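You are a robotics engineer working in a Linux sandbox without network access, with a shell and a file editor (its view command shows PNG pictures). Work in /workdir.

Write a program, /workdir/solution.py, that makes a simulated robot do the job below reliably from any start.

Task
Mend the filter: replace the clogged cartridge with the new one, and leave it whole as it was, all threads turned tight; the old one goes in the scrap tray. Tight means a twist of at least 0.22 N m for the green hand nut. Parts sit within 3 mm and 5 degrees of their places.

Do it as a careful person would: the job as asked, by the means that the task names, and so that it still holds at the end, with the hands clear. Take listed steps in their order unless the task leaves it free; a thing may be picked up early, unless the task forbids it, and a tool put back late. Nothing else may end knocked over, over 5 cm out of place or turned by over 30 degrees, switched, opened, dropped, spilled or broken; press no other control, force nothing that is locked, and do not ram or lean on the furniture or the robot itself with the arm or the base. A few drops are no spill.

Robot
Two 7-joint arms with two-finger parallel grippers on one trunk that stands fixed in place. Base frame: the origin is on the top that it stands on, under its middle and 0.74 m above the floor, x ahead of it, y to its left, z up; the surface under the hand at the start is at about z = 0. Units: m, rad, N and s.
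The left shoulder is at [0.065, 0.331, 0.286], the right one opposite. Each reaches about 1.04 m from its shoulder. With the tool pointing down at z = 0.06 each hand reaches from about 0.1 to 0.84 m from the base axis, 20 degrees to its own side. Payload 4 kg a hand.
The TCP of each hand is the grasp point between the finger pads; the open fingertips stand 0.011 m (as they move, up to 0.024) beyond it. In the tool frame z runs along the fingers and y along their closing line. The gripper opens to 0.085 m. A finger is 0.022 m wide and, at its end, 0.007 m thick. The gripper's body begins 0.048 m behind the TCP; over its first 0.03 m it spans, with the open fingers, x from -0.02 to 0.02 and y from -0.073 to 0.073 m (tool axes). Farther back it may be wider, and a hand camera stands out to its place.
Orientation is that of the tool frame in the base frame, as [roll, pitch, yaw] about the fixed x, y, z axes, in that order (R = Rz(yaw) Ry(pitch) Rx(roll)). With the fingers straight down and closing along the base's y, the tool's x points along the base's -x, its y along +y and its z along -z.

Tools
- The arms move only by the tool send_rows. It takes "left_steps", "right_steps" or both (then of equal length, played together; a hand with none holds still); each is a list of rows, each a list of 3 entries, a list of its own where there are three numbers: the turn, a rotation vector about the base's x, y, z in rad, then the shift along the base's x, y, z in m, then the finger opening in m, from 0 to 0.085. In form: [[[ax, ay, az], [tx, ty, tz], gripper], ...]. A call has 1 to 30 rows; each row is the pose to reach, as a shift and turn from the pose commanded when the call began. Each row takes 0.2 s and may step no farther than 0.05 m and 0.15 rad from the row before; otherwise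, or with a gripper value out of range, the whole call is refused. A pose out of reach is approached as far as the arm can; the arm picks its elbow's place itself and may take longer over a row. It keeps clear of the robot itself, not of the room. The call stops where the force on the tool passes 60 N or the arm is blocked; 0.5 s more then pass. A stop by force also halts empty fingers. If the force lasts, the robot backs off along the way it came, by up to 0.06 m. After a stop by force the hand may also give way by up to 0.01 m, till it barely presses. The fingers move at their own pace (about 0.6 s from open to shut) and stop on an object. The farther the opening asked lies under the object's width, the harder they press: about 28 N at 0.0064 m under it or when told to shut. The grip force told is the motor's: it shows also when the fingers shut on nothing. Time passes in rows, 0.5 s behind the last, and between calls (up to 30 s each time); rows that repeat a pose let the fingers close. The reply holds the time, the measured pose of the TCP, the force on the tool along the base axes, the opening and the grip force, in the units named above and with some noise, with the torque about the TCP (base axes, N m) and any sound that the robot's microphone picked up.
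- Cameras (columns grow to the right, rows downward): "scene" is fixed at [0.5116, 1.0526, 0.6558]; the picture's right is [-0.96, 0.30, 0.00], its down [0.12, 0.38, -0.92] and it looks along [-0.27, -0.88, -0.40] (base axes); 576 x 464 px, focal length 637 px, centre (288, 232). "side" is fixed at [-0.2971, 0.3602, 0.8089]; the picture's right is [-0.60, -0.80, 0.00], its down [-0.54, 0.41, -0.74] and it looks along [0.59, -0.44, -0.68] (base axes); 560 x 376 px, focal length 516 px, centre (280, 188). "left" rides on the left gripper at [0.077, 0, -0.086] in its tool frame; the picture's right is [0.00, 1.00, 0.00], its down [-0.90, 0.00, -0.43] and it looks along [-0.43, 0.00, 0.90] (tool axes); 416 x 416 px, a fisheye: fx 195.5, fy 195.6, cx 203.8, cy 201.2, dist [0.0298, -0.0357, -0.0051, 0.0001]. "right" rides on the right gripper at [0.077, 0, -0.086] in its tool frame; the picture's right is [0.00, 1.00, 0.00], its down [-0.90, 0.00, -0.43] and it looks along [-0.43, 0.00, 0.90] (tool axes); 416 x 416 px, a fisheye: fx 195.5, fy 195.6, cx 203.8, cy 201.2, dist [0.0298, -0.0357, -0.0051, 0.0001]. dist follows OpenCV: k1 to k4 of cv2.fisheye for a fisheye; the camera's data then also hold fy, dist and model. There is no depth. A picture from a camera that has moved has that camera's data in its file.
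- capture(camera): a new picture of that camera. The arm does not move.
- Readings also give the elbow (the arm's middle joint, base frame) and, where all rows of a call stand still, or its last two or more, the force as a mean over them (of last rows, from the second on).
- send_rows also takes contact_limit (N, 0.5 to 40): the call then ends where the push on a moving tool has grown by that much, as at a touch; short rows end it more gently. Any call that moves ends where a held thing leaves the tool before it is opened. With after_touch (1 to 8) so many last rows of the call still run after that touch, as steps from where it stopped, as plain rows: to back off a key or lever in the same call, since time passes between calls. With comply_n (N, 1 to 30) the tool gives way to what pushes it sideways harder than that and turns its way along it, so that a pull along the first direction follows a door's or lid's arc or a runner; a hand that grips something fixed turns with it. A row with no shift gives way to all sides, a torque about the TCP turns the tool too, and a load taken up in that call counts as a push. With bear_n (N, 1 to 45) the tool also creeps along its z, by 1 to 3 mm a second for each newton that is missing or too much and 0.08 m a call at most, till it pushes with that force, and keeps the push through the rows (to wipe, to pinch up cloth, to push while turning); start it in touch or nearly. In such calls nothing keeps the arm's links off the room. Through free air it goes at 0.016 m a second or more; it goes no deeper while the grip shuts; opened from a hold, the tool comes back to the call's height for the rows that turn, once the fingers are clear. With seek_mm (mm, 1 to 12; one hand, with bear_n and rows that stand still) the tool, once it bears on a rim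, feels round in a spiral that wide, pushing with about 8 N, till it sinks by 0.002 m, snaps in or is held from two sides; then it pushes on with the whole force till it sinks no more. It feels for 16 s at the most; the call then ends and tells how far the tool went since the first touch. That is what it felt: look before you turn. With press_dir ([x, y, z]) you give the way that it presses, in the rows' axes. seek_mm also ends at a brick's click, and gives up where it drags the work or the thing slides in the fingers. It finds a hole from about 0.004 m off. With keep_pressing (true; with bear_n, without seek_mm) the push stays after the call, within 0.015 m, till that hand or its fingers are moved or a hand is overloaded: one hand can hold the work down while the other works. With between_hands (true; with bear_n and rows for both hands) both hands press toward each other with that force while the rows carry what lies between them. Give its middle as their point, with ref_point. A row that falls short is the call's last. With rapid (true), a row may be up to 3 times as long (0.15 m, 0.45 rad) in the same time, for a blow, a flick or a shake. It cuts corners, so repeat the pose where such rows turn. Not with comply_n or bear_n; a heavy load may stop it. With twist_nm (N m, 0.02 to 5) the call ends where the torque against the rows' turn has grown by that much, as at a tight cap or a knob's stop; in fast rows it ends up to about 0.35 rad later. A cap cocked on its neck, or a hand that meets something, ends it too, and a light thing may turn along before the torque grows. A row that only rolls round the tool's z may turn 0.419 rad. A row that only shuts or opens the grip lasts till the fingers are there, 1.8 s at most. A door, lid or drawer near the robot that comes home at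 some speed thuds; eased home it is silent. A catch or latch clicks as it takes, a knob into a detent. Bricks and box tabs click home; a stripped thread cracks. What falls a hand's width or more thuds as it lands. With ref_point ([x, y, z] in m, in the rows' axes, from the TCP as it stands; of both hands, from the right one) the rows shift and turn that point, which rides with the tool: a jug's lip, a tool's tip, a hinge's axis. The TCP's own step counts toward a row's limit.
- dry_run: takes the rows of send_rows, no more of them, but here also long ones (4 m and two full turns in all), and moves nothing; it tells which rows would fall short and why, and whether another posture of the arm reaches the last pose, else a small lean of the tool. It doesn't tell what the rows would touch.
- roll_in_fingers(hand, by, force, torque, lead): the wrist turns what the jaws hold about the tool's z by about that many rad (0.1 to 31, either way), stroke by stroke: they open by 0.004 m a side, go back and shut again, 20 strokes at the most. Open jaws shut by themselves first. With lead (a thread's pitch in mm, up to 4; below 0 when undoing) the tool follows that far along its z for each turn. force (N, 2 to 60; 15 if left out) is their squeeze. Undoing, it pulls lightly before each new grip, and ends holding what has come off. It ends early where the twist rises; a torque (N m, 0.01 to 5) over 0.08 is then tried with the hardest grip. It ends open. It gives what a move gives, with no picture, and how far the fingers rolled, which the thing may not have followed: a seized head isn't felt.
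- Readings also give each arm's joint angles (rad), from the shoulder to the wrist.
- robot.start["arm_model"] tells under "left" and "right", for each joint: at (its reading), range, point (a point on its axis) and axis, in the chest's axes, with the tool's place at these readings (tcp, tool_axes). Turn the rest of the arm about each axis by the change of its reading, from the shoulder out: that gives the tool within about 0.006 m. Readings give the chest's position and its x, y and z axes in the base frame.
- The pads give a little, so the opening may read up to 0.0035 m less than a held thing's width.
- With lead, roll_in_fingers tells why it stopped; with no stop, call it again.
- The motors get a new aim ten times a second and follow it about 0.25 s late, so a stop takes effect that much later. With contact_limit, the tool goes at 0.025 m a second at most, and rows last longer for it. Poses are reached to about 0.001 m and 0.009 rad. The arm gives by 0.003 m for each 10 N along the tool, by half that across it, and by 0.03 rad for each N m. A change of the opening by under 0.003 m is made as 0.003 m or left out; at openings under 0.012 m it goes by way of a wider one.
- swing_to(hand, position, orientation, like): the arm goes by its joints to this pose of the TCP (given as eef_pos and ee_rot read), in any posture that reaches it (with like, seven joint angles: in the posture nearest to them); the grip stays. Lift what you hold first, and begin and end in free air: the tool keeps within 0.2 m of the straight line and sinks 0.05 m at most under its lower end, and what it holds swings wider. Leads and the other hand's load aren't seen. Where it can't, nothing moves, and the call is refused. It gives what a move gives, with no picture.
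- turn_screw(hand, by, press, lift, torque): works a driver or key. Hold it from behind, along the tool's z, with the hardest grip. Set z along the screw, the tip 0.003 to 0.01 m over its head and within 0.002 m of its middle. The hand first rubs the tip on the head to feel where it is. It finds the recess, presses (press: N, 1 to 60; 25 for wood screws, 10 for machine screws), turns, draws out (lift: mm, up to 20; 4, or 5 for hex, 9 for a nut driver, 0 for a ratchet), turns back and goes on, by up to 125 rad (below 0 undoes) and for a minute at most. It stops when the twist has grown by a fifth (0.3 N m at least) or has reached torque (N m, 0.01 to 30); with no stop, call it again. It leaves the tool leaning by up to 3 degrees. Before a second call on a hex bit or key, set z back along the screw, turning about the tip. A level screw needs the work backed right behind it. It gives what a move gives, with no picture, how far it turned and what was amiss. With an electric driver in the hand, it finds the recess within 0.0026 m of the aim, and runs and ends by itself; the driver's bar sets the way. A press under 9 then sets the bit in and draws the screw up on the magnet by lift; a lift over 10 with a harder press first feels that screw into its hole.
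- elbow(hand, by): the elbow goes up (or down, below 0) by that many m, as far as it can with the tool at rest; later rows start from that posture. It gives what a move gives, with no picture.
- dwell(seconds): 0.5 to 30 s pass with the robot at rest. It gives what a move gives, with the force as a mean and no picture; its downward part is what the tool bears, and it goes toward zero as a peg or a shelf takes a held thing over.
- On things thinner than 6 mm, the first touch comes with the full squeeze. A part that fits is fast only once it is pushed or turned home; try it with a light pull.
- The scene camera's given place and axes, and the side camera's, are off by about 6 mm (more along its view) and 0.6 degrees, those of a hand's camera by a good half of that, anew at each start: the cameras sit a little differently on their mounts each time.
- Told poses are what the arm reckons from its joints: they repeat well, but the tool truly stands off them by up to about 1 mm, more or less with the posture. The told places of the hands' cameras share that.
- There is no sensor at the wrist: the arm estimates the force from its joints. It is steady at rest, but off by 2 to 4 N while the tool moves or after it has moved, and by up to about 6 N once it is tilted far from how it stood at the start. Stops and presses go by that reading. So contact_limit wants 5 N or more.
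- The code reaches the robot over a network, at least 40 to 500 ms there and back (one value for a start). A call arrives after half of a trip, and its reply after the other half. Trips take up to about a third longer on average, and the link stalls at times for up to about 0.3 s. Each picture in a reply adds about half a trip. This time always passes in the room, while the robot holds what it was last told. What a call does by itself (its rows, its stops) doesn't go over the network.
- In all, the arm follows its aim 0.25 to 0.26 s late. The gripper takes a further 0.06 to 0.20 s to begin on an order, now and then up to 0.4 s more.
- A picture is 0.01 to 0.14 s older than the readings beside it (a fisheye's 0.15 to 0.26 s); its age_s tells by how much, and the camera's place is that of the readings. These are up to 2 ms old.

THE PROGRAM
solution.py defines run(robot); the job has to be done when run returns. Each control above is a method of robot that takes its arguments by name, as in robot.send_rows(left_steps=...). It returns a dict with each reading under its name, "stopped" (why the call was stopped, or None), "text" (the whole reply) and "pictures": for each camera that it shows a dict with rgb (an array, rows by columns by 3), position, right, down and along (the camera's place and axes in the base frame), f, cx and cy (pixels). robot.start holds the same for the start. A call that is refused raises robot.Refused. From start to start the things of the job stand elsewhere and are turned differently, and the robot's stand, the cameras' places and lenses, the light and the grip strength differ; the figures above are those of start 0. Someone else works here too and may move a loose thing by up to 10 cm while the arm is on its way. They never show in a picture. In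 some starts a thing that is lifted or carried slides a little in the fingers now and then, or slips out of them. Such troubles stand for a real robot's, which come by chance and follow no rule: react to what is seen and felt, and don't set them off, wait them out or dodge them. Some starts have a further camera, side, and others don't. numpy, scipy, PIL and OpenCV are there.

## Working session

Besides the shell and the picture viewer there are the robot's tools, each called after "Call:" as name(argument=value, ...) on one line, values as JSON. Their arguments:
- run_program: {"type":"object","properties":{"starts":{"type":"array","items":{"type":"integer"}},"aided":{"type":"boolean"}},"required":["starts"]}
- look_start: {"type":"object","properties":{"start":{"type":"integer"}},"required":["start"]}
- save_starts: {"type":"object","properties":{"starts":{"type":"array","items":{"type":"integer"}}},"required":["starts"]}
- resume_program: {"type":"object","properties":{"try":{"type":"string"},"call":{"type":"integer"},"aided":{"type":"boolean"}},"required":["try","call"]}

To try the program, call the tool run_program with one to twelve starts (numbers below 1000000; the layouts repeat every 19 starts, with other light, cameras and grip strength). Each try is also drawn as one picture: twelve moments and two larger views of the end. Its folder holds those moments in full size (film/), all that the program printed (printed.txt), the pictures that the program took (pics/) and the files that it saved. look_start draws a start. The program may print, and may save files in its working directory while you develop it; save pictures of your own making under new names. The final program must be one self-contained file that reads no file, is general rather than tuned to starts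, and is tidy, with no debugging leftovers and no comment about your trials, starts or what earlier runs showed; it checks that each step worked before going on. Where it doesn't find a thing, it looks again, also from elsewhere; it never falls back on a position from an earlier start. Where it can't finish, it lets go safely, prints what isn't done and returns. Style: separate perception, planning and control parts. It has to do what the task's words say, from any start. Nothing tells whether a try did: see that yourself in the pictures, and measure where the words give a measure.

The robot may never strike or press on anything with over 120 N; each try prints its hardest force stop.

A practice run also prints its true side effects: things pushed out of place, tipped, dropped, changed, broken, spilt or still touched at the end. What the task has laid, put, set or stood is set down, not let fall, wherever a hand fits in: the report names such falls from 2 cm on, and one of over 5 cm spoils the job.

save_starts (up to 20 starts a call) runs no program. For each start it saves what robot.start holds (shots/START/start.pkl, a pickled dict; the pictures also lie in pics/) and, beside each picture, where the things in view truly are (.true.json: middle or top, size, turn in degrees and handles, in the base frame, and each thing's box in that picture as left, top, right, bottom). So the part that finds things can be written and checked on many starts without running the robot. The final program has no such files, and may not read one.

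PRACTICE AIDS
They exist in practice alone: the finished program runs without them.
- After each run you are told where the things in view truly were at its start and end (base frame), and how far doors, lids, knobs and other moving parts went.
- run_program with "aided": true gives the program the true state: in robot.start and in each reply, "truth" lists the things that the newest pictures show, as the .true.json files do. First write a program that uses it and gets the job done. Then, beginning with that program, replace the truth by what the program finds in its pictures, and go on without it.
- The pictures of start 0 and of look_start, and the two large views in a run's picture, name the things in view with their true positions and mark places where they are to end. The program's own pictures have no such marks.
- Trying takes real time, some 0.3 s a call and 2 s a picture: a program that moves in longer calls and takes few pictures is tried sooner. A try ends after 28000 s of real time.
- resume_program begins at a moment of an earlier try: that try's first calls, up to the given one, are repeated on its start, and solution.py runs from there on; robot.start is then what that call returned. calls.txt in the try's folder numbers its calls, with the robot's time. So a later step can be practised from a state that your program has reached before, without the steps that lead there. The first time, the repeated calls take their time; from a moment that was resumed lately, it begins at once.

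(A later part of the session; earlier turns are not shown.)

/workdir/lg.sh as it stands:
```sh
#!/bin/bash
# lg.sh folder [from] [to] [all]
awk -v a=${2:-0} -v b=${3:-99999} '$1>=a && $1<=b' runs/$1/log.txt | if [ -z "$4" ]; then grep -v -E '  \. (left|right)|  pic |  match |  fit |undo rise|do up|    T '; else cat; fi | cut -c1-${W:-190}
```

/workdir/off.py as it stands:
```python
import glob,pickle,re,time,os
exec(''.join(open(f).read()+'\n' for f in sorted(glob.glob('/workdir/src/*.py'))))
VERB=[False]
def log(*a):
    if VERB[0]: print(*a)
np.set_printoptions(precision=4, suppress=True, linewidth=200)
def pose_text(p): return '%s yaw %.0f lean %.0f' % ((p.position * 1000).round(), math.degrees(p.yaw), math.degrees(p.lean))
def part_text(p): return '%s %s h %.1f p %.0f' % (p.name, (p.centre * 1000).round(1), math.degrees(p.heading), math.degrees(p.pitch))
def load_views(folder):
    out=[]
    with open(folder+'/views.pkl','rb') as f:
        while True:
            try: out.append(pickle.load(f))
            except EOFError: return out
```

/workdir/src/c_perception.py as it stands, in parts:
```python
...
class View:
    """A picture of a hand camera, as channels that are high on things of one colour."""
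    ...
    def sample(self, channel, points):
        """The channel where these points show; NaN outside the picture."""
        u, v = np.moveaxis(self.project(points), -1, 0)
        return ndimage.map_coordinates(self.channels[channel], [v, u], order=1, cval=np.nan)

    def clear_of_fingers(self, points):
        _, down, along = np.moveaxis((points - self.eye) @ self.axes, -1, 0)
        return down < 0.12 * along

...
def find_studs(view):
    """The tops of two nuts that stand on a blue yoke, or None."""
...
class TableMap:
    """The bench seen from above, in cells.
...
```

```bash
cd /workdir && cat > t5.py <<'EOF'
from off import *
import sys
ims=[]
for d in sys.argv[1:]:
    R=load_views('runs/'+d); mounts={r['side']:r['mount'] for r in R if np.any(r['mount'])}
    W=[View(R[i]['picture'],mounts.get(R[i]['side'],np.zeros(6))) for i in (0,1,6,7,8,13)]
    F=find_studs(W[0]).mean(0); M=TableMap(W,F); grid=M.grid
    plans=np.array([np.where(v.clear_of_fingers(grid),v.sample('light',grid),np.nan) for v in W])
    G=np.array([ndimage.gaussian_gradient_magnitude(p,1.0,truncate=2) for p in plans])
    g=np.ma.median(np.ma.masked_invalid(G),axis=0).filled(-1)
    lut=np.array([[0,0,0],[60,60,60],[200,0,0],[0,160,0],[0,200,200],[0,100,255],[255,255,255]],np.uint8)
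    im=lut[np.digitize(g,[-0.5,0.02,0.03,0.04,0.06,0.09])]
    b=np.stack([np.clip((np.nan_to_num(plans[0],nan=3)-3.3)*100,0,255)]*3,-1).astype(np.uint8); b[M.room>0.02,1]+=50
    for x in (im,b):
        x=cv2.resize(x[::-1,::-1][40:200,10:250],None,fx=2,fy=2,interpolation=cv2.INTER_NEAREST); cv2.putText(x,d,(4,16),0,0.6,(255,255,255),2); ims.append(x)
    ims.append(cv2.resize(R[0]['picture']['rgb'][...,::-1],(320,320)))
cv2.imwrite('v/a.png',np.vstack([np.hstack(ims[i:i+3]) for i in range(0,len(ims),3)]))
EOF
python t5.py 012_start65
```

```text
(no output)
```

View /workdir/v/a.png

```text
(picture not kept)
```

```bash
cd /workdir && sed -i 's/| cut -c1/| sed -E "s\/stopped in row ([0-9]+) \\((left|right) hand\\): the force on the tool changed.*\/TOUCH\/; s\/np.float64\/\/g; s\/array\/\/g" | cut -c1/' lg.sh; W=150 ./lg.sh 012_start49 560 1000 | grep -v lookout | head -70; echo; W=150 ./lg.sh 012_start52 190 560 | grep -v -E "dry" | head -50; grep dry runs/012_start52/log.txt | head -5 | cut -c1-260
```

```text
 560.2   sight new cartridge [139.9  19.8  88. ] h 240.0 p 0 -> new cartridge [139.5  19.9  88. ] h 240.0 p 0
 560.2 STEP fit the bell
 560.2   go the bell left cost 0.02 [215.6 159.8  85. ] yaw 105 lean 0 3
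 565.2   sight bell [215.6 159.8  50. ] h 90.0 p 0 -> bell [215.8 160.1  50. ] h 90.0 p 0
 572.6   in hand bell [215.8 160.1  50. ] h 90.0 p 0 -> None
 572.6   go the filter left cost 0.91 [139.6  19.6 125.1] yaw 105 lean -0 3
 591.6   lower short 0.6 TOUCH
 595.0   sight bell [139.9  19.8  90. ] h 105.0 p 0 -> bell [140.3  19.7  90. ] h 105.0 p 0
 595.0 STEP fit the yoke
 595.0   go the yoke left cost 0.33 [ 195.3 -231.3   25.5] yaw 90 lean 0 3
 600.3   sight yoke [ 195.3 -231.3    6. ] h 90.4 p 0 -> yoke [ 195.5 -231.2    6. ] h 90.5 p 0
 606.7   in hand yoke [ 195.5 -231.2    6. ] h 90.5 p 0 -> yoke [ 195.5 -230.8    6. ] h 90.4 p 0
 606.7   go the filter left cost 0.90 [139.   18.8 165.7] yaw 90 lean 0 3
 619.4   lower short -0.2 TOUCH
 622.6   sight yoke [139.9  19.8 146. ] h 90.2 p 0 -> yoke [140.5  20.5 146. ] h 90.2 p 0
 622.6 STEP screw on the right nut
 622.6   go the right nut left cost 0.02 [ 251.9 -175.9   26. ] yaw 135 lean 0 3
 628.0   sight right nut [ 251.9 -175.9   13. ] h 270.0 p 0 -> right nut [ 251.4 -176.    13. ] h 270.0 p 0
 634.2   in hand right nut [ 251.4 -176.    13. ] h 270.0 p 0 -> right nut [ 251.5 -175.9   13. ] h 270.0 p 0
 634.2   go the filter left cost 0.41 [139.4 -36.1 186.8] yaw 105 lean -0 3
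 646.8   lower short -0.5 TOUCH
 650.7     nudge twist -0.260 gap 33.5
 652.3     nudge twist -0.160 gap 33.5
 653.9     nudge twist -0.150 gap 33.5
 655.5     nudge twist -0.120 gap 33.5
 657.0     nudge twist -0.120 gap 33.5
 670.2     nudge twist -0.070 gap 33.2
 671.8     nudge twist -0.050 gap 33.2
 673.4     nudge twist 0.030 gap 33.2
 675.0     nudge twist -0.050 gap 32.7
 676.5     nudge twist -0.090 gap 32.7
 764.3 TROUBLE the left arm refused a move: the rows must be a list of 1 to 30 entries
 767.3   go the right nut left cost 0.52 [140.1 -36.2 179.7] yaw 90 lean 0 3
 768.8     elbow [-0.1109  0.135   0.617 ]
 777.2   sight right nut [140.1 -36.2 166.7] h 285.0 p 0 -> right nut [139.6 -36.2 166.7] h 285.0 p 0
 902.2   go the filter left cost 0.44 [140.6 -37.  186.4] yaw 105 lean 0 3
 903.8     elbow [-0.121   0.1261  0.6071]
 910.1 TROUBLE the right nut slipped out of the fingers

 234.5   go a free spot left cost 0.54 [ 390.3 -103.6   25.4] yaw 135 lean -0 3
 237.5     elbow [-0.1032  0.1091  0.6049]
 244.9 TROUBLE the right nut slipped out of the fingers
 248.2   go a lookout left cost 0.01 [352.1 -37.5 300. ] yaw 120 lean 0 3
 251.9   go a lookout left cost 0.01 [350.1 -35.5 220. ] yaw 120 lean 0 3
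 256.4   found right nut [ 389.2 -102.3   13. ] h 0.0 p 0
 256.4   go the right nut left cost 0.01 [ 389.2 -102.3   26. ] yaw 120 lean 0 3
 261.7   sight right nut [ 389.2 -102.3   13. ] h 0.0 p 0 -> right nut [ 390.1 -102.    13. ] h 0.0 p 0
 268.9   in hand right nut [ 390.1 -102.    13. ] h 0.0 p 0 -> right nut [ 390.9 -101.5   13. ] h 0.0 p 0
 268.9   go a free spot left cost 0.54 [ 388.5 -104.3   26.7] yaw 135 lean 0 3
 285.8   lower short 0.0 TOUCH
 289.2   sight right nut [ 388.9 -103.6   13. ] h -45.2 p 0 -> right nut [ 388.9 -103.6   13. ] h -45.2 p 0
 289.2 STEP take off the left nut
 289.2   go the left nut left cost 0.57 [189.2 127.3 178. ] yaw 90 lean 0 3
 295.8   sight left nut [189.2 127.3 165. ] h 89.7 p 0 -> left nut [189.1 127.2 165. ] h 89.7 p 0
 449.5   go a free spot left cost 0.64 [  48.6 -172.7   27.2] yaw 180 lean 0 3
 466.0   lower short 0.1 TOUCH
 469.2   sight left nut [  48.9 -173.6   13. ] h 179.8 p 0 -> left nut [  49.5 -171.6   13. ] h 179.8 p 0
 469.2 STEP take off the yoke
 469.2   go the yoke left cost 0.92 [188.9  71.4 165.5] yaw 90 lean 0 3
 476.2   sight yoke [188.9  71.4 146. ] h 89.7 p 0 -> yoke [189.4  72.6 146. ] h 89.5 p 0
 483.4   in hand yoke [189.4  72.6 146. ] h 89.5 p 0 -> yoke [190.   71.8 146. ] h 89.5 p 0
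 486.5   go a free spot left cost 1.61 [308.4 -33.1  25.9] yaw 90 lean 0 3
 489.5     elbow [0.2021 0.3549 0.681 ]
 505.9   lower short 0.3 TOUCH
 509.1   sight yoke [308.9 -33.6   6. ] h 89.8 p 0 -> yoke [308.7 -33.8   6. ] h 89.6 p 0
 509.1 STEP take off the bell
 509.1   go the bell left cost 0.90 [188.9  71.4 125. ] yaw 135 lean 0 3
 515.3   sight bell [188.9  71.4  90. ] h 89.7 p 0 -> bell [189.4  71.   90. ] h 89.7 p 0
 523.5   in hand bell [189.4  71.   90. ] h 89.7 p 0 -> None
 530.2   go a free spot left cost 1.91 [64.  96.8 85.3] yaw 225 lean 0 3
 547.2   lower short 0.1 TOUCH
 550.8   sight bell [63.9 96.4 50. ] h 224.8 p 0 -> bell [64.6 98.5 50. ] h 224.8 p 0
 550.8 STEP scrap the clogged cartridge
 550.8   go the clogged cartridge left cost 0.37 [188.9  71.4 123. ] yaw 120 lean 0 3
 558.2   sight clogged cartridge [188.9  71.4  88. ] h 89.7 p 0 -> clogged cartridge [189.   71.4  88. ] h 89.7 p 0
 597.6     dry right hand would fall short: row 5, 6, 7 (row 5: the arm would meet the robot's body; short by 0.015 m and 0.489 rad; another posture of the arm reaches the last pose)
 597.6     dry right hand would fall short: row 4, 5, 6 (row 4: the arm would meet the other arm; short by 0.007 m and 0.017 rad; another posture of the arm reaches the last pose)
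 597.6     dry right hand would fall short: row 5, 6, 7 (row 5: the arm would meet the robot's body; short by 0.016 m and 0.506 rad; another posture of the arm reaches the last pose)
 597.6     dry right hand would fall short: row 3, 4, 5 (row 3: the arm would meet the other arm; short by 0.006 m and 0.017 rad; no clear posture reaches the last pose from here; it does with the tool turned by [0.
 597.6     dry right hand would fall short: row 5, 6, 7 (row 5: the arm would meet the robot's body; short by 0.022 m and 0.838 rad; no clear posture reaches the last pose from here; it does with the tool turned by 
```

```bash
cd /workdir && W=170 ./lg.sh 012_start49 630 765 all | grep -v -E "match|fit |pic|nudge" | sed -E 's/ lean -?0//; s/gf /g/; s/ +/ /g' | head -100
```

```text
 631.6 . left [ 252.2 -176.2 25.3] yaw 135 gap 50.5 g0.2 F [-0.5, 1.5, 0.0] tw -0.280 elb [0.1 0. 0.54] q7 -0.042 
 632.8 . left [ 250.8 -176.3 26.9] yaw 135 gap 50.5 g0.0 F [-1.3, 0.3, 0.1] tw -0.240 elb [0.1 0. 0.55] q7 -0.044 
 634.2 . left [ 250.8 -176.2 26.8] yaw 135 gap 34.0 g32.5 F [-1.1, 0.4, 0.2] tw -0.240 elb [0.1 0. 0.55] q7 -0.044 
 634.2 in hand right nut [ 251.4 -176. 13. ] h 270.0 p 0 -> right nut [ 251.5 -175.9 13. ] h 270.0 p 0
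 634.2 go the filter left cost 0.41 [139.4 -36.1 186.8] yaw 105 3
 637.7 . left [ 250.9 -176.2 233. ] yaw 135 gap 34.0 g32.6 F [0.2, -0.8, -0.2] tw -0.230 elb [0.08 0.07 0.62] q7 -0.161 
 637.7 T green hand nut [0.251, -0.176, 0.219] yaw -90.0 tilt 0
 641.0 . left [139.2 -35.6 227.5] yaw 105 gap 34.0 g32.6 F [0.2, 0.3, -0.4] tw -0.210 elb [0.04 0.22 0.69] q7 0.108 
 641.0 T green hand nut [0.14, -0.036, 0.214] yaw -120.0 tilt 0
 643.0 . left [139.9 -36.5 197.9] yaw 105 gap 34.0 g32.5 F [-0.3, 0.4, -0.7] tw -0.270 elb [0.04 0.2 0.69] q7 0.154 
 643.0 T green hand nut [0.14, -0.036, 0.184] yaw -120.0 tilt 0
 644.4 . left [140. -35.8 201.1] yaw 105 gap 34.0 g33.1 F [0.2, 1.1, -1.0] tw -0.360 elb [0.04 0.2 0.69] q7 0.14 
 644.4 T green hand nut [0.14, -0.036, 0.187] yaw -120.0 tilt 0
 646.8 . left [138.9 -36.2 186.3] yaw 105 gap 34.0 g33.2 F [0.1, 0.8, -0.1] tw -0.270 elb [0.04 0.2 0.68] q7 0.141 TOUCH
 646.8 T green hand nut [0.139, -0.036, 0.172] yaw -120.0 tilt 0
 646.8 lower short -0.5 TOUCH
 649.2 . left [139.3 -36.4 186.2] yaw -18 lean -1 gap 33.5 g33.0 F [-2.7, -0.3, -2.4] tw -0.300 elb [0.28 0.21 0.63] q7 1.384 
 649.2 T green hand nut [0.139, -0.036, 0.172] yaw 117.0 tilt 0
 649.2 do up [139.3 -36.4 186.2] yaw -18 lean -1 twist -0.30 gap 33.5 None
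 650.7 . left [139.3 -36.4 186.2] yaw -20 lean -1 gap 33.5 g32.6 F [-1.2, 0.2, -0.7] tw -0.260 elb [0.28 0.21 0.63] q7 1.419 
 650.7 T green hand nut [0.139, -0.036, 0.172] yaw 114.0 tilt 0
 652.3 . left [139.3 -36.4 186.1] yaw -22 lean -1 gap 33.5 g32.8 F [-0.4, 0.5, 0.1] tw -0.160 elb [0.28 0.21 0.62] q7 1.45 
 652.3 T green hand nut [0.139, -0.036, 0.172] yaw 112.0 tilt 0
 653.9 . left [139.3 -36.4 186.1] yaw -24 lean -1 gap 33.5 g32.6 F [-0.9, 0.4, 0.2] tw -0.150 elb [0.28 0.21 0.62] q7 1.48 
 655.5 . left [139.3 -36.4 186.1] yaw -27 lean -1 gap 33.5 g32.6 F [-0.7, 0.4, 0.0] tw -0.120 elb [0.28 0.21 0.62] q7 1.511 
 655.5 T green hand nut [0.139, -0.036, 0.172] yaw 108.0 tilt 0
 657.0 . left [139.3 -36.4 186.1] yaw -29 lean -1 gap 33.5 g33.0 F [-0.1, 0.3, 0.5] tw -0.120 elb [0.29 0.21 0.62] q7 1.543 
 657.0 T green hand nut [0.139, -0.036, 0.172] yaw 105.0 tilt 0
 658.4 . left [139.3 -36.4 186.1] yaw -29 lean -1 gap 50.5 g0.0 F [-0.3, 0.3, 0.0] tw -0.160 elb [0.29 0.21 0.62] q7 1.55 
 662.3 . left [139.1 -36.1 186.5] yaw 211 gap 50.5 g0.2 F [0.2, 0.8, 0.6] tw -0.280 elb [-0.12 0.11 0.59] q7 -1.012 
 663.5 . left [139.9 -36.8 185.3] yaw 211 gap 50.5 g0.1 F [1.0, 1.4, 0.5] tw -0.260 elb [-0.12 0.1 0.59] q7 -1.014 
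 665.1 . left [139.2 -35.8 185.5] yaw 211 gap 33.5 g26.6 F [-0.5, 2.7, 1.1] tw -0.230 elb [-0.12 0.1 0.59] q7 -1.016 
 668.6 . left [138.3 -36. 185.4] yaw -18 gap 33.2 g24.9 F [-7.1, 2.7, -0.2] tw -0.070 elb [0.32 0.21 0.6 ] q7 1.257 
 668.6 T green hand nut [0.139, -0.036, 0.171] yaw -127.0 tilt 0
 668.6 do up [138.3 -36. 185.4] yaw -18 twist -0.07 gap 33.2 None
 670.2 . left [138.4 -36. 185.4] yaw -21 gap 33.2 g24.3 F [-6.9, 2.0, 0.1] tw -0.070 elb [0.32 0.2 0.59] q7 1.299 
 670.2 T green hand nut [0.139, -0.036, 0.171] yaw -130.0 tilt 0
 671.8 . left [138.5 -36. 185.4] yaw -23 gap 33.2 g23.8 F [-7.0, 2.1, -0.1] tw -0.050 elb [0.32 0.2 0.59] q7 1.328 
 671.8 T green hand nut [0.139, -0.036, 0.171] yaw -132.0 tilt 0
 673.4 . left [138.5 -36. 185.4] yaw -25 gap 33.2 g24.2 F [-7.5, 2.4, 0.1] tw 0.030 elb [0.32 0.2 0.59] q7 1.361 
 673.4 T green hand nut [0.139, -0.036, 0.171] yaw -135.0 tilt 0
 675.0 . left [138.6 -36. 185.4] yaw -27 gap 32.7 g24.0 F [-7.0, 2.9, 0.0] tw -0.050 elb [0.33 0.2 0.59] q7 1.395 
 675.0 T green hand nut [0.139, -0.036, 0.171] yaw -137.0 tilt 0
 676.5 . left [138.7 -36. 185.4] yaw -30 gap 32.7 g23.8 F [-7.1, 1.8, -0.5] tw -0.090 elb [0.33 0.2 0.58] q7 1.428 
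 676.5 T green hand nut [0.139, -0.036, 0.171] yaw -140.0 tilt 0
 678.8 . left [138.8 -36. 185.5] yaw -30 gap 50.8 g0.1 F [-1.5, -0.1, -0.2] tw -0.150 elb [0.33 0.2 0.58] q7 1.431 
 682.6 . left [139.9 -37.1 185.4] yaw 211 gap 50.8 g0.0 F [-0.7, -0.9, -0.4] tw -0.320 elb [-0.11 0.11 0.6 ] q7 -1.061 
 683.8 . left [140.2 -35.3 185.1] yaw 211 gap 50.8 g0.1 F [-1.1, -0.9, -0.4] tw -0.310 elb [-0.11 0.11 0.6 ] q7 -1.056 
 685.9 . left [140.2 -35.2 185.1] yaw 211 gap 32.7 g22.7 F [-0.7, -0.6, 0.2] tw -0.280 elb [-0.11 0.11 0.6 ] q7 -1.052 
 690.5 . left [137. -35.7 184.4] yaw -18 gap 30.5 g18.8 F [-7.5, 1.8, -0.3] tw -0.180 elb [0.33 0.2 0.58] q7 1.216 
 690.5 T green hand nut [0.139, -0.036, 0.17] yaw -18.0 tilt 0
 690.5 do up [137. -35.7 184.4] yaw -18 twist -0.18 gap 30.5 None
 692.3 . left [136.9 -35.8 184.5] yaw -18 gap 50.8 g0.0 F [-0.2, 0.7, -0.1] tw -0.150 elb [0.33 0.2 0.58] q7 1.22 
 696.1 . left [139.9 -35.6 184.7] yaw 222 gap 50.8 g0.1 F [-0.2, 0.6, 0.0] tw -0.190 elb [-0.12 0.11 0.6 ] q7 -1.253 
 697.3 . left [140.7 -36.3 183.7] yaw 222 gap 50.8 g0.1 F [-0.3, -0.1, -0.4] tw -0.200 elb [-0.11 0.11 0.6 ] q7 -1.246 
 698.9 . left [139.7 -35.4 183.8] yaw 222 gap 30.5 g19.6 F [-1.4, 2.1, 0.1] tw -0.180 elb [-0.11 0.11 0.6 ] q7 -1.246 
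 703.1 . left [138.4 -36.2 183.6] yaw -18 gap 30.5 g18.8 F [-8.4, 3.2, -1.1] tw -0.150 elb [0.37 0.18 0.52] q7 1.065 
 703.1 T green hand nut [0.139, -0.036, 0.17] yaw 102.0 tilt 0
 703.1 do up [138.4 -36.2 183.6] yaw -18 twist -0.15 gap 30.5 None
 705.5 . left [138.4 -36.2 183.6] yaw -18 gap 50.8 g0.1 F [0.0, 0.2, -0.9] tw -0.150 elb [0.37 0.18 0.53] q7 1.068 
 705.5 T green hand nut [0.139, -0.036, 0.169] yaw 102.0 tilt 0
 709.4 . left [140.4 -36.9 184. ] yaw 223 gap 50.8 g0.0 F [-0.3, 0.1, -0.8] tw -0.050 elb [-0.12 0.11 0.6 ] q7 -1.257 
 710.6 . left [140.3 -35.3 182.9] yaw 223 gap 50.8 g0.2 F [-0.6, -0.5, -0.5] tw 0.000 elb [-0.11 0.11 0.6 ] q7 -1.251 
 712.2 . left [139.9 -35.1 182.9] yaw 223 gap 30.5 g19.6 F [-1.0, -0.6, -0.6] tw -0.030 elb [-0.11 0.11 0.6 ] q7 -1.251 
 715.9 . left [137.8 -36. 183. ] yaw -18 gap 30.5 g19.4 F [-5.1, 1.8, -0.6] tw -0.120 elb [0.37 0.18 0.52] q7 1.063 
 715.9 T green hand nut [0.139, -0.036, 0.169] yaw -138.0 tilt 0
 715.9 do up [137.8 -36. 183. ] yaw -18 twist -0.12 gap 30.5 None
 718.3 . left [137.8 -35.9 183. ] yaw -18 gap 50.8 g0.1 F [0.8, 0.3, -0.4] tw -0.180 elb [0.37 0.18 0.53] q7 1.066 
 722.2 . left [139.7 -35.8 183.4] yaw 222 gap 50.8 g0.0 F [0.1, 0.7, -0.6] tw -0.190 elb [-0.12 0.11 0.6 ] q7 -1.251 
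 723.4 . left [140.7 -36.2 182.1] yaw 222 gap 50.8 g0.1 F [-0.4, 1.1, -0.1] tw -0.220 elb [-0.12 0.11 0.6 ] q7 -1.246 
 725.3 . left [139.4 -35.4 182.3] yaw 222 gap 30.5 g19.2 F [-1.5, 3.0, 0.5] tw -0.180 elb [-0.12 0.11 0.6 ] q7 -1.248 
 730.1 . left [138.3 -36. 182.2] yaw -18 gap 30.5 g19.9 F [-5.5, 3.1, 0.4] tw -0.080 elb [0.37 0.18 0.52] q7 1.061 
 730.1 T green hand nut [0.139, -0.036, 0.168] yaw -18.0 tilt 0
 730.1 do up [138.3 -36. 182.2] yaw -18 twist -0.08 gap 30.5 None
 732.5 . left [138.3 -36.1 182.2] yaw -18 gap 50.8 g0.0 F [-0.4, 0.8, -0.3] tw -0.150 elb [0.37 0.18 0.52] q7 1.063 
 736.2 . left [140.2 -36.4 181.9] yaw 223 gap 50.8 g0.1 F [0.4, 0.7, -0.2] tw -0.210 elb [-0.12 0.11 0.6 ] q7 -1.243 
 737.4 . left [140.4 -36.2 181.6] yaw 222 gap 50.8 g0.1 F [0.1, 0.7, 0.1] tw -0.220 elb [-0.12 0.11 0.6 ] q7 -1.241 
 738.8 . left [139.5 -35.3 181.5] yaw 222 gap 30.5 g18.9 F [-1.9, 2.9, 1.6] tw -0.210 elb [-0.12 0.11 0.6 ] q7 -1.243 
 742.5 . left [138.3 -36.1 181.4] yaw -18 gap 30.5 g19.7 F [-6.2, 2.5, -0.8] tw -0.170 elb [0.37 0.18 0.52] q7 1.058 
 742.5 T green hand nut [0.139, -0.036, 0.167] yaw 102.0 tilt 0
 742.5 do up [138.3 -36.1 181.4] yaw -18 twist -0.17 gap 30.5 None
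 744.9 . left [138.4 -36.2 181.4] yaw -18 gap 50.8 g0.1 F [0.5, 0.1, -0.2] tw -0.160 elb [0.37 0.18 0.53] q7 1.061 
 748.8 . left [140. -35.6 181.5] yaw 222 gap 50.8 g0.1 F [-0.6, 0.9, -0.3] tw -0.060 elb [-0.12 0.11 0.6 ] q7 -1.243 
 750.0 . left [140.9 -36. 180.2] yaw 222 gap 50.8 g0.1 F [-0.4, 1.1, -0.8] tw -0.010 elb [-0.12 0.11 0.6 ] q7 -1.239 
 751.5 . left [139.6 -35. 180.4] yaw 222 gap 30.5 g19.1 F [-2.6, 3.5, 0.2] tw -0.030 elb [-0.12 0.11 0.6 ] q7 -1.241 
 755.2 . left [138.2 -36.1 180.2] yaw -18 gap 30.5 g19.5 F [-7.7, 5.2, -1.1] tw -0.150 elb [0.37 0.17 0.52] q7 1.052 
 755.2 T green hand nut [0.139, -0.036, 0.166] yaw -138.0 tilt 0
 755.2 do up [138.2 -36.1 180.2] yaw -18 twist -0.15 gap 30.5 None
 757.6 . left [138.2 -36.1 180.2] yaw -18 gap 50.8 g0.1 F [0.0, 0.4, -0.6] tw -0.220 elb [0.37 0.18 0.52] q7 1.059 
 761.5 . left [140.2 -36.8 180.4] yaw 223 gap 50.8 g0.1 F [0.2, 0.9, -0.5] tw -0.190 elb [-0.12 0.11 0.6 ] q7 -1.239 
 762.7 . left [140.4 -36.5 180.4] yaw 222 gap 50.8 g0.1 F [0.3, 0.7, -0.4] tw -0.190 elb [-0.11 0.11 0.6 ] q7 -1.237 
 764.3 . left [140.2 -34.7 180.2] yaw 222 gap 30.5 g18.8 F [-1.6, 2.6, -0.6] tw -0.250 elb [-0.12 0.11 0.6 ] q7 -1.234 
 764.3 TROUBLE the left arm refused a move: the rows must be a list of 1 to 30 entries
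```

```bash
cd /workdir && W=170 ./lg.sh 012_start52 230 250 all | grep -v -E "match|fit |pic" | sed -E 's/ lean -?0//; s/gf /g/; s/ +/ /g'; W=170 ./lg.sh 012_start49 900 915 all | grep -v -E "match|fit |pic" | sed -E 's/ lean -?0//; s/gf /g/; s/ +/ /g'
```

```text
 231.4 . left [188.8 15. 185. ] yaw 232 gap 30.5 g36.9 F [3.0, -1.6, -0.1] tw 0.160 elb [-0.11 0.09 0.59] q7 -1.138 
 231.4 T green hand nut [0.189, 0.014, 0.173] yaw 53.0 tilt 0
 232.9 . left [188.8 15.4 188.5] yaw 232 gap 30.5 g36.5 F [3.4, -3.1, 0.5] tw 0.080 elb [-0.1 0.09 0.59] q7 -1.138 
 232.9 T green hand nut [0.189, 0.014, 0.176] yaw 53.0 tilt 0
 232.9 undo rise 3.5 gap 30.5
 234.5 . left [188.1 16.3 203. ] yaw 232 gap 30.5 g36.8 F [-1.2, -1.1, -1.8] tw 0.100 elb [-0.1 0.1 0.6] q7 -1.161 
 234.5 T green hand nut [0.188, 0.016, 0.191] yaw 53.0 tilt 1
 234.5 go a free spot left cost 0.54 [ 390.3 -103.6 25.4] yaw 135 3
 237.5 . left [188.7 16. 232.8] yaw 232 gap 30.5 g37.1 F [0.8, -0.1, -1.6] tw 0.150 elb [-0.1 0.11 0.6 ] q7 -1.203 
 237.5 T green hand nut [0.188, 0.015, 0.22] yaw 53.0 tilt 0
 237.5 elbow [-0.1032 0.1091 0.6049]
 240.6 . left [188.5 16. 232. ] yaw 232 gap 30.5 g36.9 F [0.3, -1.0, 0.9] tw 0.200 elb [0.04 0.25 0.7 ] q7 -1.89 
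 240.6 T green hand nut [0.188, 0.015, 0.219] yaw 53.0 tilt 0
 244.9 . left [ 390.4 -104.3 154.9] yaw 135 gap 20.4 g0.1 F [-0.6, -0.1, 1.7] tw 0.150 elb [0.19 0.09 0.61] q7 0.058 stopped in row 18 (left hand): the
 244.9 T green hand nut [0.39, -0.103, 0.019] yaw -44.0 tilt 0
 244.9 TROUBLE the right nut slipped out of the fingers
 246.6 . left [ 390.3 -104.2 154.7] yaw 135 gap 45.6 g0.1 F [-0.3, 0.3, 1.3] tw 0.140 elb [0.19 0.09 0.61] q7 0.058 
 246.6 T green hand nut [0.39, -0.103, 0.013] yaw -44.0 tilt 0
 248.2 . left [ 390. -103.9 229.9] yaw 135 gap 45.6 g0.0 F [0.5, -0.3, 0.3] tw 0.060 elb [0.18 0.11 0.63] q7 0.024 
 248.2 go a lookout left cost 0.01 [352.1 -37.5 300. ] yaw 120 3
 249.8 . left [ 390.3 -103.6 229.9] yaw 135 gap 45.6 g0.0 F [0.3, 0.6, 2.4] tw 0.030 elb [0.17 0.11 0.62] q7 0.019 
 900.9 . left [139.3 -35.6 190.1] yaw 223 gap 30.5 g29.3 F [-0.5, 0.7, -1.2] tw -0.190 elb [-0.12 0.11 0.59] q7 -1.222 
 900.9 T green hand nut [0.139, -0.036, 0.177] yaw 103.0 tilt 0
 900.9 undo rise 3.4 gap 30.5
 902.2 . left [139.3 -36.6 204. ] yaw 223 gap 30.5 g31.1 F [-0.5, 0.6, -1.4] tw -0.280 elb [-0.12 0.11 0.6 ] q7 -1.243 
 902.2 T green hand nut [0.14, -0.037, 0.182] yaw 103.0 tilt 1
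 902.2 go the filter left cost 0.44 [140.6 -37. 186.4] yaw 105 3
 903.8 . left [139. -35.9 233.5] yaw 223 gap 30.5 g28.0 F [0.2, 1.0, -0.7] tw -0.140 elb [-0.12 0.13 0.61] q7 -1.286 
 903.8 T green hand nut [0.138, -0.037, 0.197] yaw 103.0 tilt 15
 903.8 elbow [-0.121 0.1261 0.6071]
 906.6 . left [139.1 -35.9 233.6] yaw 223 gap 30.5 g27.1 F [0.1, 1.2, -0.5] tw -0.230 elb [0.04 0.22 0.69] q7 -1.899 
 910.1 . left [140.7 -36.8 233.4] yaw 122 gap 17.3 g0.1 F [0.1, 0.5, -1.5] tw -0.250 elb [0.06 0.23 0.69] q7 -0.246 stopped in row 14 (left hand): the he
 910.1 T green hand nut [0.21, -0.038, 0.04] yaw -10.0 tilt 56
 910.1 TROUBLE the right nut slipped out of the fingers
 911.5 . left [140.7 -36.8 233.3] yaw 122 gap 42.1 g0.0 F [0.3, 0.5, -1.6] tw -0.270 elb [0.06 0.23 0.69] q7 -0.246 
 911.5 T green hand nut [0.287, -0.053, 0.013] yaw -148.0 tilt 180
 912.5 . left [140.7 -36.8 233.3] yaw 122 gap 42.1 g0.1 F [0.6, 0.5, -1.3] tw -0.270 elb [0.06 0.23 0.69] q7 -0.246 
 912.5 go a lookout left cost 0.01 [140.6 40.2 300. ] yaw 90 3
 913.8 . left [140.7 -36.8 233.3] yaw 122 gap 42.1 g0.0 F [0.5, 0.4, -1.5] tw -0.270 elb [0.06 0.23 0.69] q7 -0.246 
```

```bash
cd /workdir && grep -l roll_in runs/00*/solution.py; cat exp7.py; for d in 004 005 009; do echo == $d; grep -i -E "rolled|roll_in|twist|why" runs/${d}_start0/printed.txt | cut -c1-420 | head -8; done; echo; tail -32 runs/008_start0/printed.txt | cut -c1-200
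```

```text
runs/003_start0/solution.py
def run(robot):
    L=H(robot,'left'); L.g=0.025; L.R=D(162.8)
    def show(tag):
        print(tag,'yaw',round(math.degrees(math.atan2(-L.mR[1,0],-L.mR[0,0])),1),'q7',L.q[6],'gap',L.gap,L.last['left_gripper_force'],'F',L.f,'T',L.t,tr(L.last,'nut')[:1],[l for l in L.last['text'].split('\n') if 'sound' in l or 'hear' in l])
    L.go(g=0.0,hold=2); show('shut')
    for i in range(3):
        r=robot.dwell(seconds=1); L.upd(r); show('dwell')
    for i in range(40):
        n=1
        rows=[[[0,0,-0.14],[0,0,0],0.0]]*4
        r=robot.send_rows(left_steps=rows); L.upd(r); show('step')
        if L.q[6]>2.8: break
    r=robot.dwell(seconds=1); L.upd(r); show('dwell')
== 004
== 005
== 009

roll left t 205.6 p [0.189  0.1261 0.1819] yaw -91.6 gap 0.0448 gf 0.1 F [-0.2 -0.4 -0.4] T [0.06 0.07 0.04] q [0.714, 0.038, -0.286, 2.288, 0.007, 0.819, -2.548] stop None
roll left t 211.0 p [0.1897 0.1262 0.1808] yaw -32.0 gap 0.0304 gf 16.9 F [0.6 3.8 0.8] T [-0.04 -0.39 -0.12] q [-0.014, 1.014, -1.976, 2.278, 0.906, 1.473, 1.347] stop None
[([0.189, 0.126, 0.166], 148.0, 0)]
roll left t 217.2 p [0.1889 0.1261 0.1803] yaw -91.7 gap 0.0448 gf 0.1 F [-0.5  0.5  0.4] T [ 0.03 -0.02 -0.05] q [0.955, 0.035, -0.04, 2.297, -0.007, 0.812, -2.531] stop None
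roll left t 223.1 p [0.1895 0.1262 0.1794] yaw -32.0 gap 0.0304 gf 16.7 F [-1.1  5.3 -0.1] T [-0.12 -0.33  0.06] q [-0.042, 0.962, -1.934, 2.281, 0.892, 1.412, 1.398] stop None
[([0.189, 0.126, 0.165], -152.0, 0)]
roll left t 229.2 p [0.1887 0.1261 0.1786] yaw -91.8 gap 0.0448 gf 0.1 F [-1.7  1.1  0.5] T [-0.16 -0.19  0.02] q [1.005, 0.035, 0.009, 2.302, -0.007, 0.806, -2.531] stop None
roll left t 232.2 p [0.1889 0.1265 0.1783] yaw 175.0 gap 0.0304 gf 15.8 F [-0.6  0.6  0.2] T [ 0.07 -0.05 -0.07] q [0.094, 0.106, -0.967, 2.278, 0.126, 0.813, -1.058] stop stopped in row 6 (left hand)
[([0.189, 0.126, 0.165], 115.0, 0)]
go left t 233.9 p [0.1889 0.1265 0.1783] yaw 175.3 gap 0.0304 gf 16.7 F [-0.5 -0.4  0.1] T [0.05 0.15 0.  ] q [0.094, 0.106, -0.965, 2.278, 0.124, 0.812, -1.061] stop None
[([0.189, 0.126, 0.165], 115.0, 0)]
roll left t 234.7 p [0.1889 0.1264 0.1783] yaw -179.1 gap 0.0304 gf 16.6 F [-2.1  0.1  0.2] T [-0.06 -0.05 -0.07] q [0.11, 0.103, -0.946, 2.278, 0.119, 0.812, -1.152] stop None
go left t 236.2 p [0.189  0.1264 0.1783] yaw -178.9 gap 0.0304 gf 16.9 F [-1.4  0.8  0.6] T [-0.04 -0.15 -0.08] q [0.11, 0.103, -0.946, 2.278, 0.117, 0.812, -1.154] stop None
[([0.189, 0.126, 0.165], 121.0, 0)]
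go left t 238.4 p [0.1889 0.1264 0.1783] yaw 179.0 gap 0.0304 gf 16.3 F [-1.1  0.1  0.4] T [-0.04  0.    0.05] q [0.105, 0.103, -0.951, 2.279, 0.119, 0.81, -1.121] stop None
[([0.189, 0.126, 0.165], 119.0, 0)]
go left t 240.7 p [0.1889 0.1265 0.1783] yaw 176.6 gap 0.0304 gf 16.0 F [-1.9 -0.3  0.2] T [ 0.   -0.12  0.09] q [0.099, 0.103, -0.956, 2.279, 0.119, 0.81, -1.077] stop None
[([0.189, 0.126, 0.165], 117.0, 0)]
go left t 243.0 p [0.189  0.1265 0.1782] yaw 174.3 gap 0.0304 gf 16.4 F [-2.   1.2  1.1] T [-0.03 -0.41 -0.03] q [0.096, 0.105, -0.962, 2.278, 0.12, 0.812, -1.04] stop None
[([0.189, 0.126, 0.165], 114.0, 0)]
go left t 245.3 p [0.189  0.1265 0.1782] yaw 172.1 gap 0.0304 gf 16.4 F [-2.1  1.   0.4] T [-0.09 -0.36 -0.2 ] q [0.089, 0.105, -0.967, 2.279, 0.12, 0.81, -1.0] stop None
[([0.189, 0.126, 0.165], 112.0, 0)]
go left t 247.6 p [0.189  0.1265 0.1782] yaw 169.9 gap 0.0304 gf 16.0 F [-0.7  0.2  0. ] T [-0.05 -0.03  0.16] q [0.086, 0.105, -0.972, 2.279, 0.122, 0.81, -0.963] stop None
[([0.189, 0.126, 0.165], 110.0, 0)]
go left t 249.8 p [0.189  0.1265 0.1782] yaw 167.7 gap 0.0304 gf 16.5 F [-1.4  1.   0.4] T [-0.07 -0.21  0.07] q [0.082, 0.105, -0.977, 2.279, 0.124, 0.81, -0.927] stop None
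[([0.189, 0.126, 0.165], 108.0, 0)]
go left t 252.1 p [0.189  0.1266 0.1782] yaw 165.5 gap 0.0304 gf 16.8 F [ 0.   0.3 -0.4] T [-0.05  0.12  0.07] q [0.075, 0.105, -0.983, 2.279, 0.124, 0.808, -0.888] stop None
[([0.189, 0.126, 0.165], 106.0, 0)]
go left t 254.4 p [0.189  0.1266 0.1782] yaw 162.8 gap 0.0304 gf 16.9 F [-0.8  0.8  0.6] T [-0.06 -0.14 -0.19] q [0.07, 0.106, -0.99, 2.279, 0.127, 0.81, -0.845] stop None
[([0.189, 0.126, 0.165], 103.0, 0)]
go left t 256.2 p [0.189  0.1266 0.1782] yaw 162.8 gap 0.0448 gf 0.1 F [-0.5  1.2  0.7] T [-0.14 -0.09 -0.13] q [0.07, 0.106, -0.99, 2.279, 0.127, 0.81, -0.845] stop None
[([0.189, 0.126, 0.165], 103.0, 0)]
```

```bash
cd /workdir && grep -n "roll_in" -B3 -A4 runs/003_start0/solution.py | tail -30; grep -i -E "rolled|roll" runs/003_start0/printed.txt | cut -c1-500 | head -8; echo; cut -c1-170 runs/009_start0/printed.txt | head -24
```

```text
45-    r=robot.capture(camera='left')
46-    for i in range(8):
47-        t=time.time()
48:        r=robot.roll_in_fingers(hand='left',by=-6.28,force=30,lead=-2)
49-        L.sync(r); L.say('roll'); print(r['text'].split('\n')[0],'|',[ (k,v) for k,v in r.items() if not k.startswith(('left_','right_','chest','text','truth','pictures'))],time.time()-t)
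50-        r=robot.capture(camera='left'); print(tr(r,'nut'))
51-        if L.gap<0.036: break
52-    robot.capture(camera='scene')
roll left t 37.0 p [0.1894 0.1264 0.1831] yaw 179.9 gap 0.0532 gf 0.1 F [-0.9  0.5 -0.1] T [-0.16 -0.11 -0.09] q [1.183, 0.016, 0.194, 2.304, -0.01, 0.817, -0.979] stop None
clock: 37.0 | [('stopped', None), ('clock', 37.0), ('fingers rolled', -6.283), ('strokes', 3)] 65.91182661056519
roll left t 76.3 p [0.1896 0.1267 0.1852] yaw -179.8 gap 0.0524 gf 0.1 F [-0.9  0.4  0.2] T [ 0.06 -0.07  0.07] q [0.895, 0.016, -0.103, 2.295, 0.0, 0.82, -1.0] stop None
clock: 76.3 | [('stopped', None), ('clock', 76.3), ('fingers rolled', -6.283), ('strokes', 4)] 78.33222103118896
roll left t 115.8 p [0.1893 0.1267 0.1866] yaw 179.9 gap 0.0524 gf 0.1 F [-0.9  0.8 -0.1] T [-0.17 -0.15  0.04] q [0.733, 0.021, -0.281, 2.283, 0.021, 0.831, -1.025] stop None
clock: 115.8 | [('stopped', None), ('clock', 115.8), ('fingers rolled', -6.283), ('strokes', 4)] 57.259517431259155
roll left t 154.3 p [0.1884 0.1261 0.1882] yaw 179.8 gap 0.0524 gf 0.0 F [-0.2  0.4  0.4] T [-0.03  0.02 -0.14] q [0.637, 0.028, -0.401, 2.272, 0.045, 0.846, -1.065] stop None
clock: 154.3 | [('stopped', None), ('clock', 154.3), ('fingers rolled', -6.283), ('strokes', 4)] 47.51603627204895

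go left t 255.6 p [0.1887 0.1266 0.1784] yaw 162.8 gap 0.0304 gf 27.4 F [ 0.1 -0.6  0.6] T [-0.09  0.23 -0.08] q [0.07, 0.106, -0.99, 2.279, 0.126, 0.81, -0.845] stop Non
shut yaw 162.8 q7 -0.845 gap 0.0304 27.4 F [ 0.1 -0.6  0.6] T [-0.09  0.23 -0.08] [([0.189, 0.126, 0.165], 103.0, 0)] []
dwell yaw 162.8 q7 -0.845 gap 0.0304 27.3 F [-1.3  2.3  5.4] T [-0.09 -0.33 -0.09] [([0.189, 0.126, 0.165], 103.0, 0)] []
dwell yaw 162.8 q7 -0.845 gap 0.0304 28.0 F [ 0.   1.  -0.2] T [-0.31  0.25  0.04] [([0.189, 0.126, 0.165], 103.0, 0)] []
dwell yaw 162.8 q7 -0.843 gap 0.0304 27.1 F [-0.3  2.1  1.7] T [-0.14 -0.09 -0.04] [([0.189, 0.126, 0.165], 103.0, 0)] []
step yaw 155.0 q7 -0.71 gap 0.0304 27.2 F [ 0.8 -1.3 -0.3] T [ 0.32  0.05 -0.39] [([0.189, 0.126, 0.165], 95.0, 0)] []
step yaw 147.0 q7 -0.578 gap 0.0304 27.1 F [-0.8  0.9  1.8] T [ 0.19 -0.14 -0.19] [([0.189, 0.126, 0.165], 87.0, 0)] []
step yaw 139.2 q7 -0.45 gap 0.0304 26.7 F [0.4 0.2 1.1] T [-0.34  0.07  0.44] [([0.189, 0.126, 0.165], 80.0, 0)] []
step yaw 131.5 q7 -0.342 gap 0.0308 26.7 F [ 0.5 -2.1  0.1] T [-0.06  0.36  0.24] [([0.189, 0.126, 0.165], 72.0, 0)] []
step yaw 123.5 q7 -0.213 gap 0.0308 27.5 F [-3.4  0.5  4.7] T [-0.14 -0.56  0.55] [([0.189, 0.126, 0.165], 65.0, 0)] []
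step yaw 115.6 q7 -0.098 gap 0.0324 27.9 F [ 0.7  1.  -0.2] T [0.07 0.26 0.41] [([0.189, 0.126, 0.165], 62.0, 0)] []
step yaw 107.4 q7 0.019 gap 0.034 26.9 F [ 3.3  0.2 -2.6] T [0.13 0.4  0.32] [([0.189, 0.126, 0.165], 62.0, 0)] []
step yaw 99.3 q7 0.143 gap 0.0348 28.1 F [ 2.3 -0.4 -0.4] T [-0.24 -0.3   0.52] [([0.189, 0.126, 0.165], 62.0, 0)] []
step yaw 91.0 q7 0.248 gap 0.0352 27.6 F [ 0.7 -0.3 -0.1] T [-0.18  0.19  0.23] [([0.189, 0.126, 0.165], 62.0, 0)] []
step yaw 82.7 q7 0.354 gap 0.0348 27.6 F [-0.3  3.3  3. ] T [-0.04 -0.27 -0.01] [([0.189, 0.126, 0.165], 62.0, 0)] []
step yaw 74.8 q7 0.443 gap 0.0336 26.4 F [ 1.3 -1.7  0.9] T [-0.28  0.33  0.19] [([0.189, 0.126, 0.165], 62.0, 0)] []
step yaw 66.1 q7 0.538 gap 0.0316 27.7 F [-1.2  1.   0.3] T [-0.02 -0.26 -0.01] [([0.189, 0.126, 0.165], 62.0, 0)] []
step yaw 59.7 q7 0.609 gap 0.0308 24.9 F [0.6 2.3 0.6] T [-0.3  -0.26  0.63] [([0.189, 0.126, 0.165], 61.0, 0)] []
step yaw 51.3 q7 0.691 gap 0.0328 28.1 F [-3.3  1.3  0. ] T [-0.52 -0.19  0.56] [([0.189, 0.126, 0.165], 61.0, 0)] []
step yaw 43.2 q7 0.777 gap 0.0344 27.9 F [2.7 2.2 1.6] T [0.32 0.2  0.48] [([0.189, 0.126, 0.165], 61.0, 0)] []
step yaw 35.1 q7 0.857 gap 0.0352 27.5 F [-1.   1.6  2.4] T [-0.18 -0.21  0.44] [([0.189, 0.126, 0.165], 61.0, 0)] []
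step yaw 27.1 q7 0.941 gap 0.0352 28.2 F [1.6 2.  2. ] T [0.31 0.03 0.22] [([0.189, 0.126, 0.165], 61.0, 0)] []
step yaw 18.6 q7 1.033 gap 0.0344 27.8 F [-3.1  0.5  0.4] T [-0.2  -0.16  0.17] [([0.189, 0.126, 0.165], 61.0, 0)] []
step yaw 10.2 q7 1.126 gap 0.0328 27.4 F [-2.2  0.6 -0.2] T [-0.39 -0.39 -0.02] [([0.189, 0.126, 0.165], 61.0, 0)] []
```

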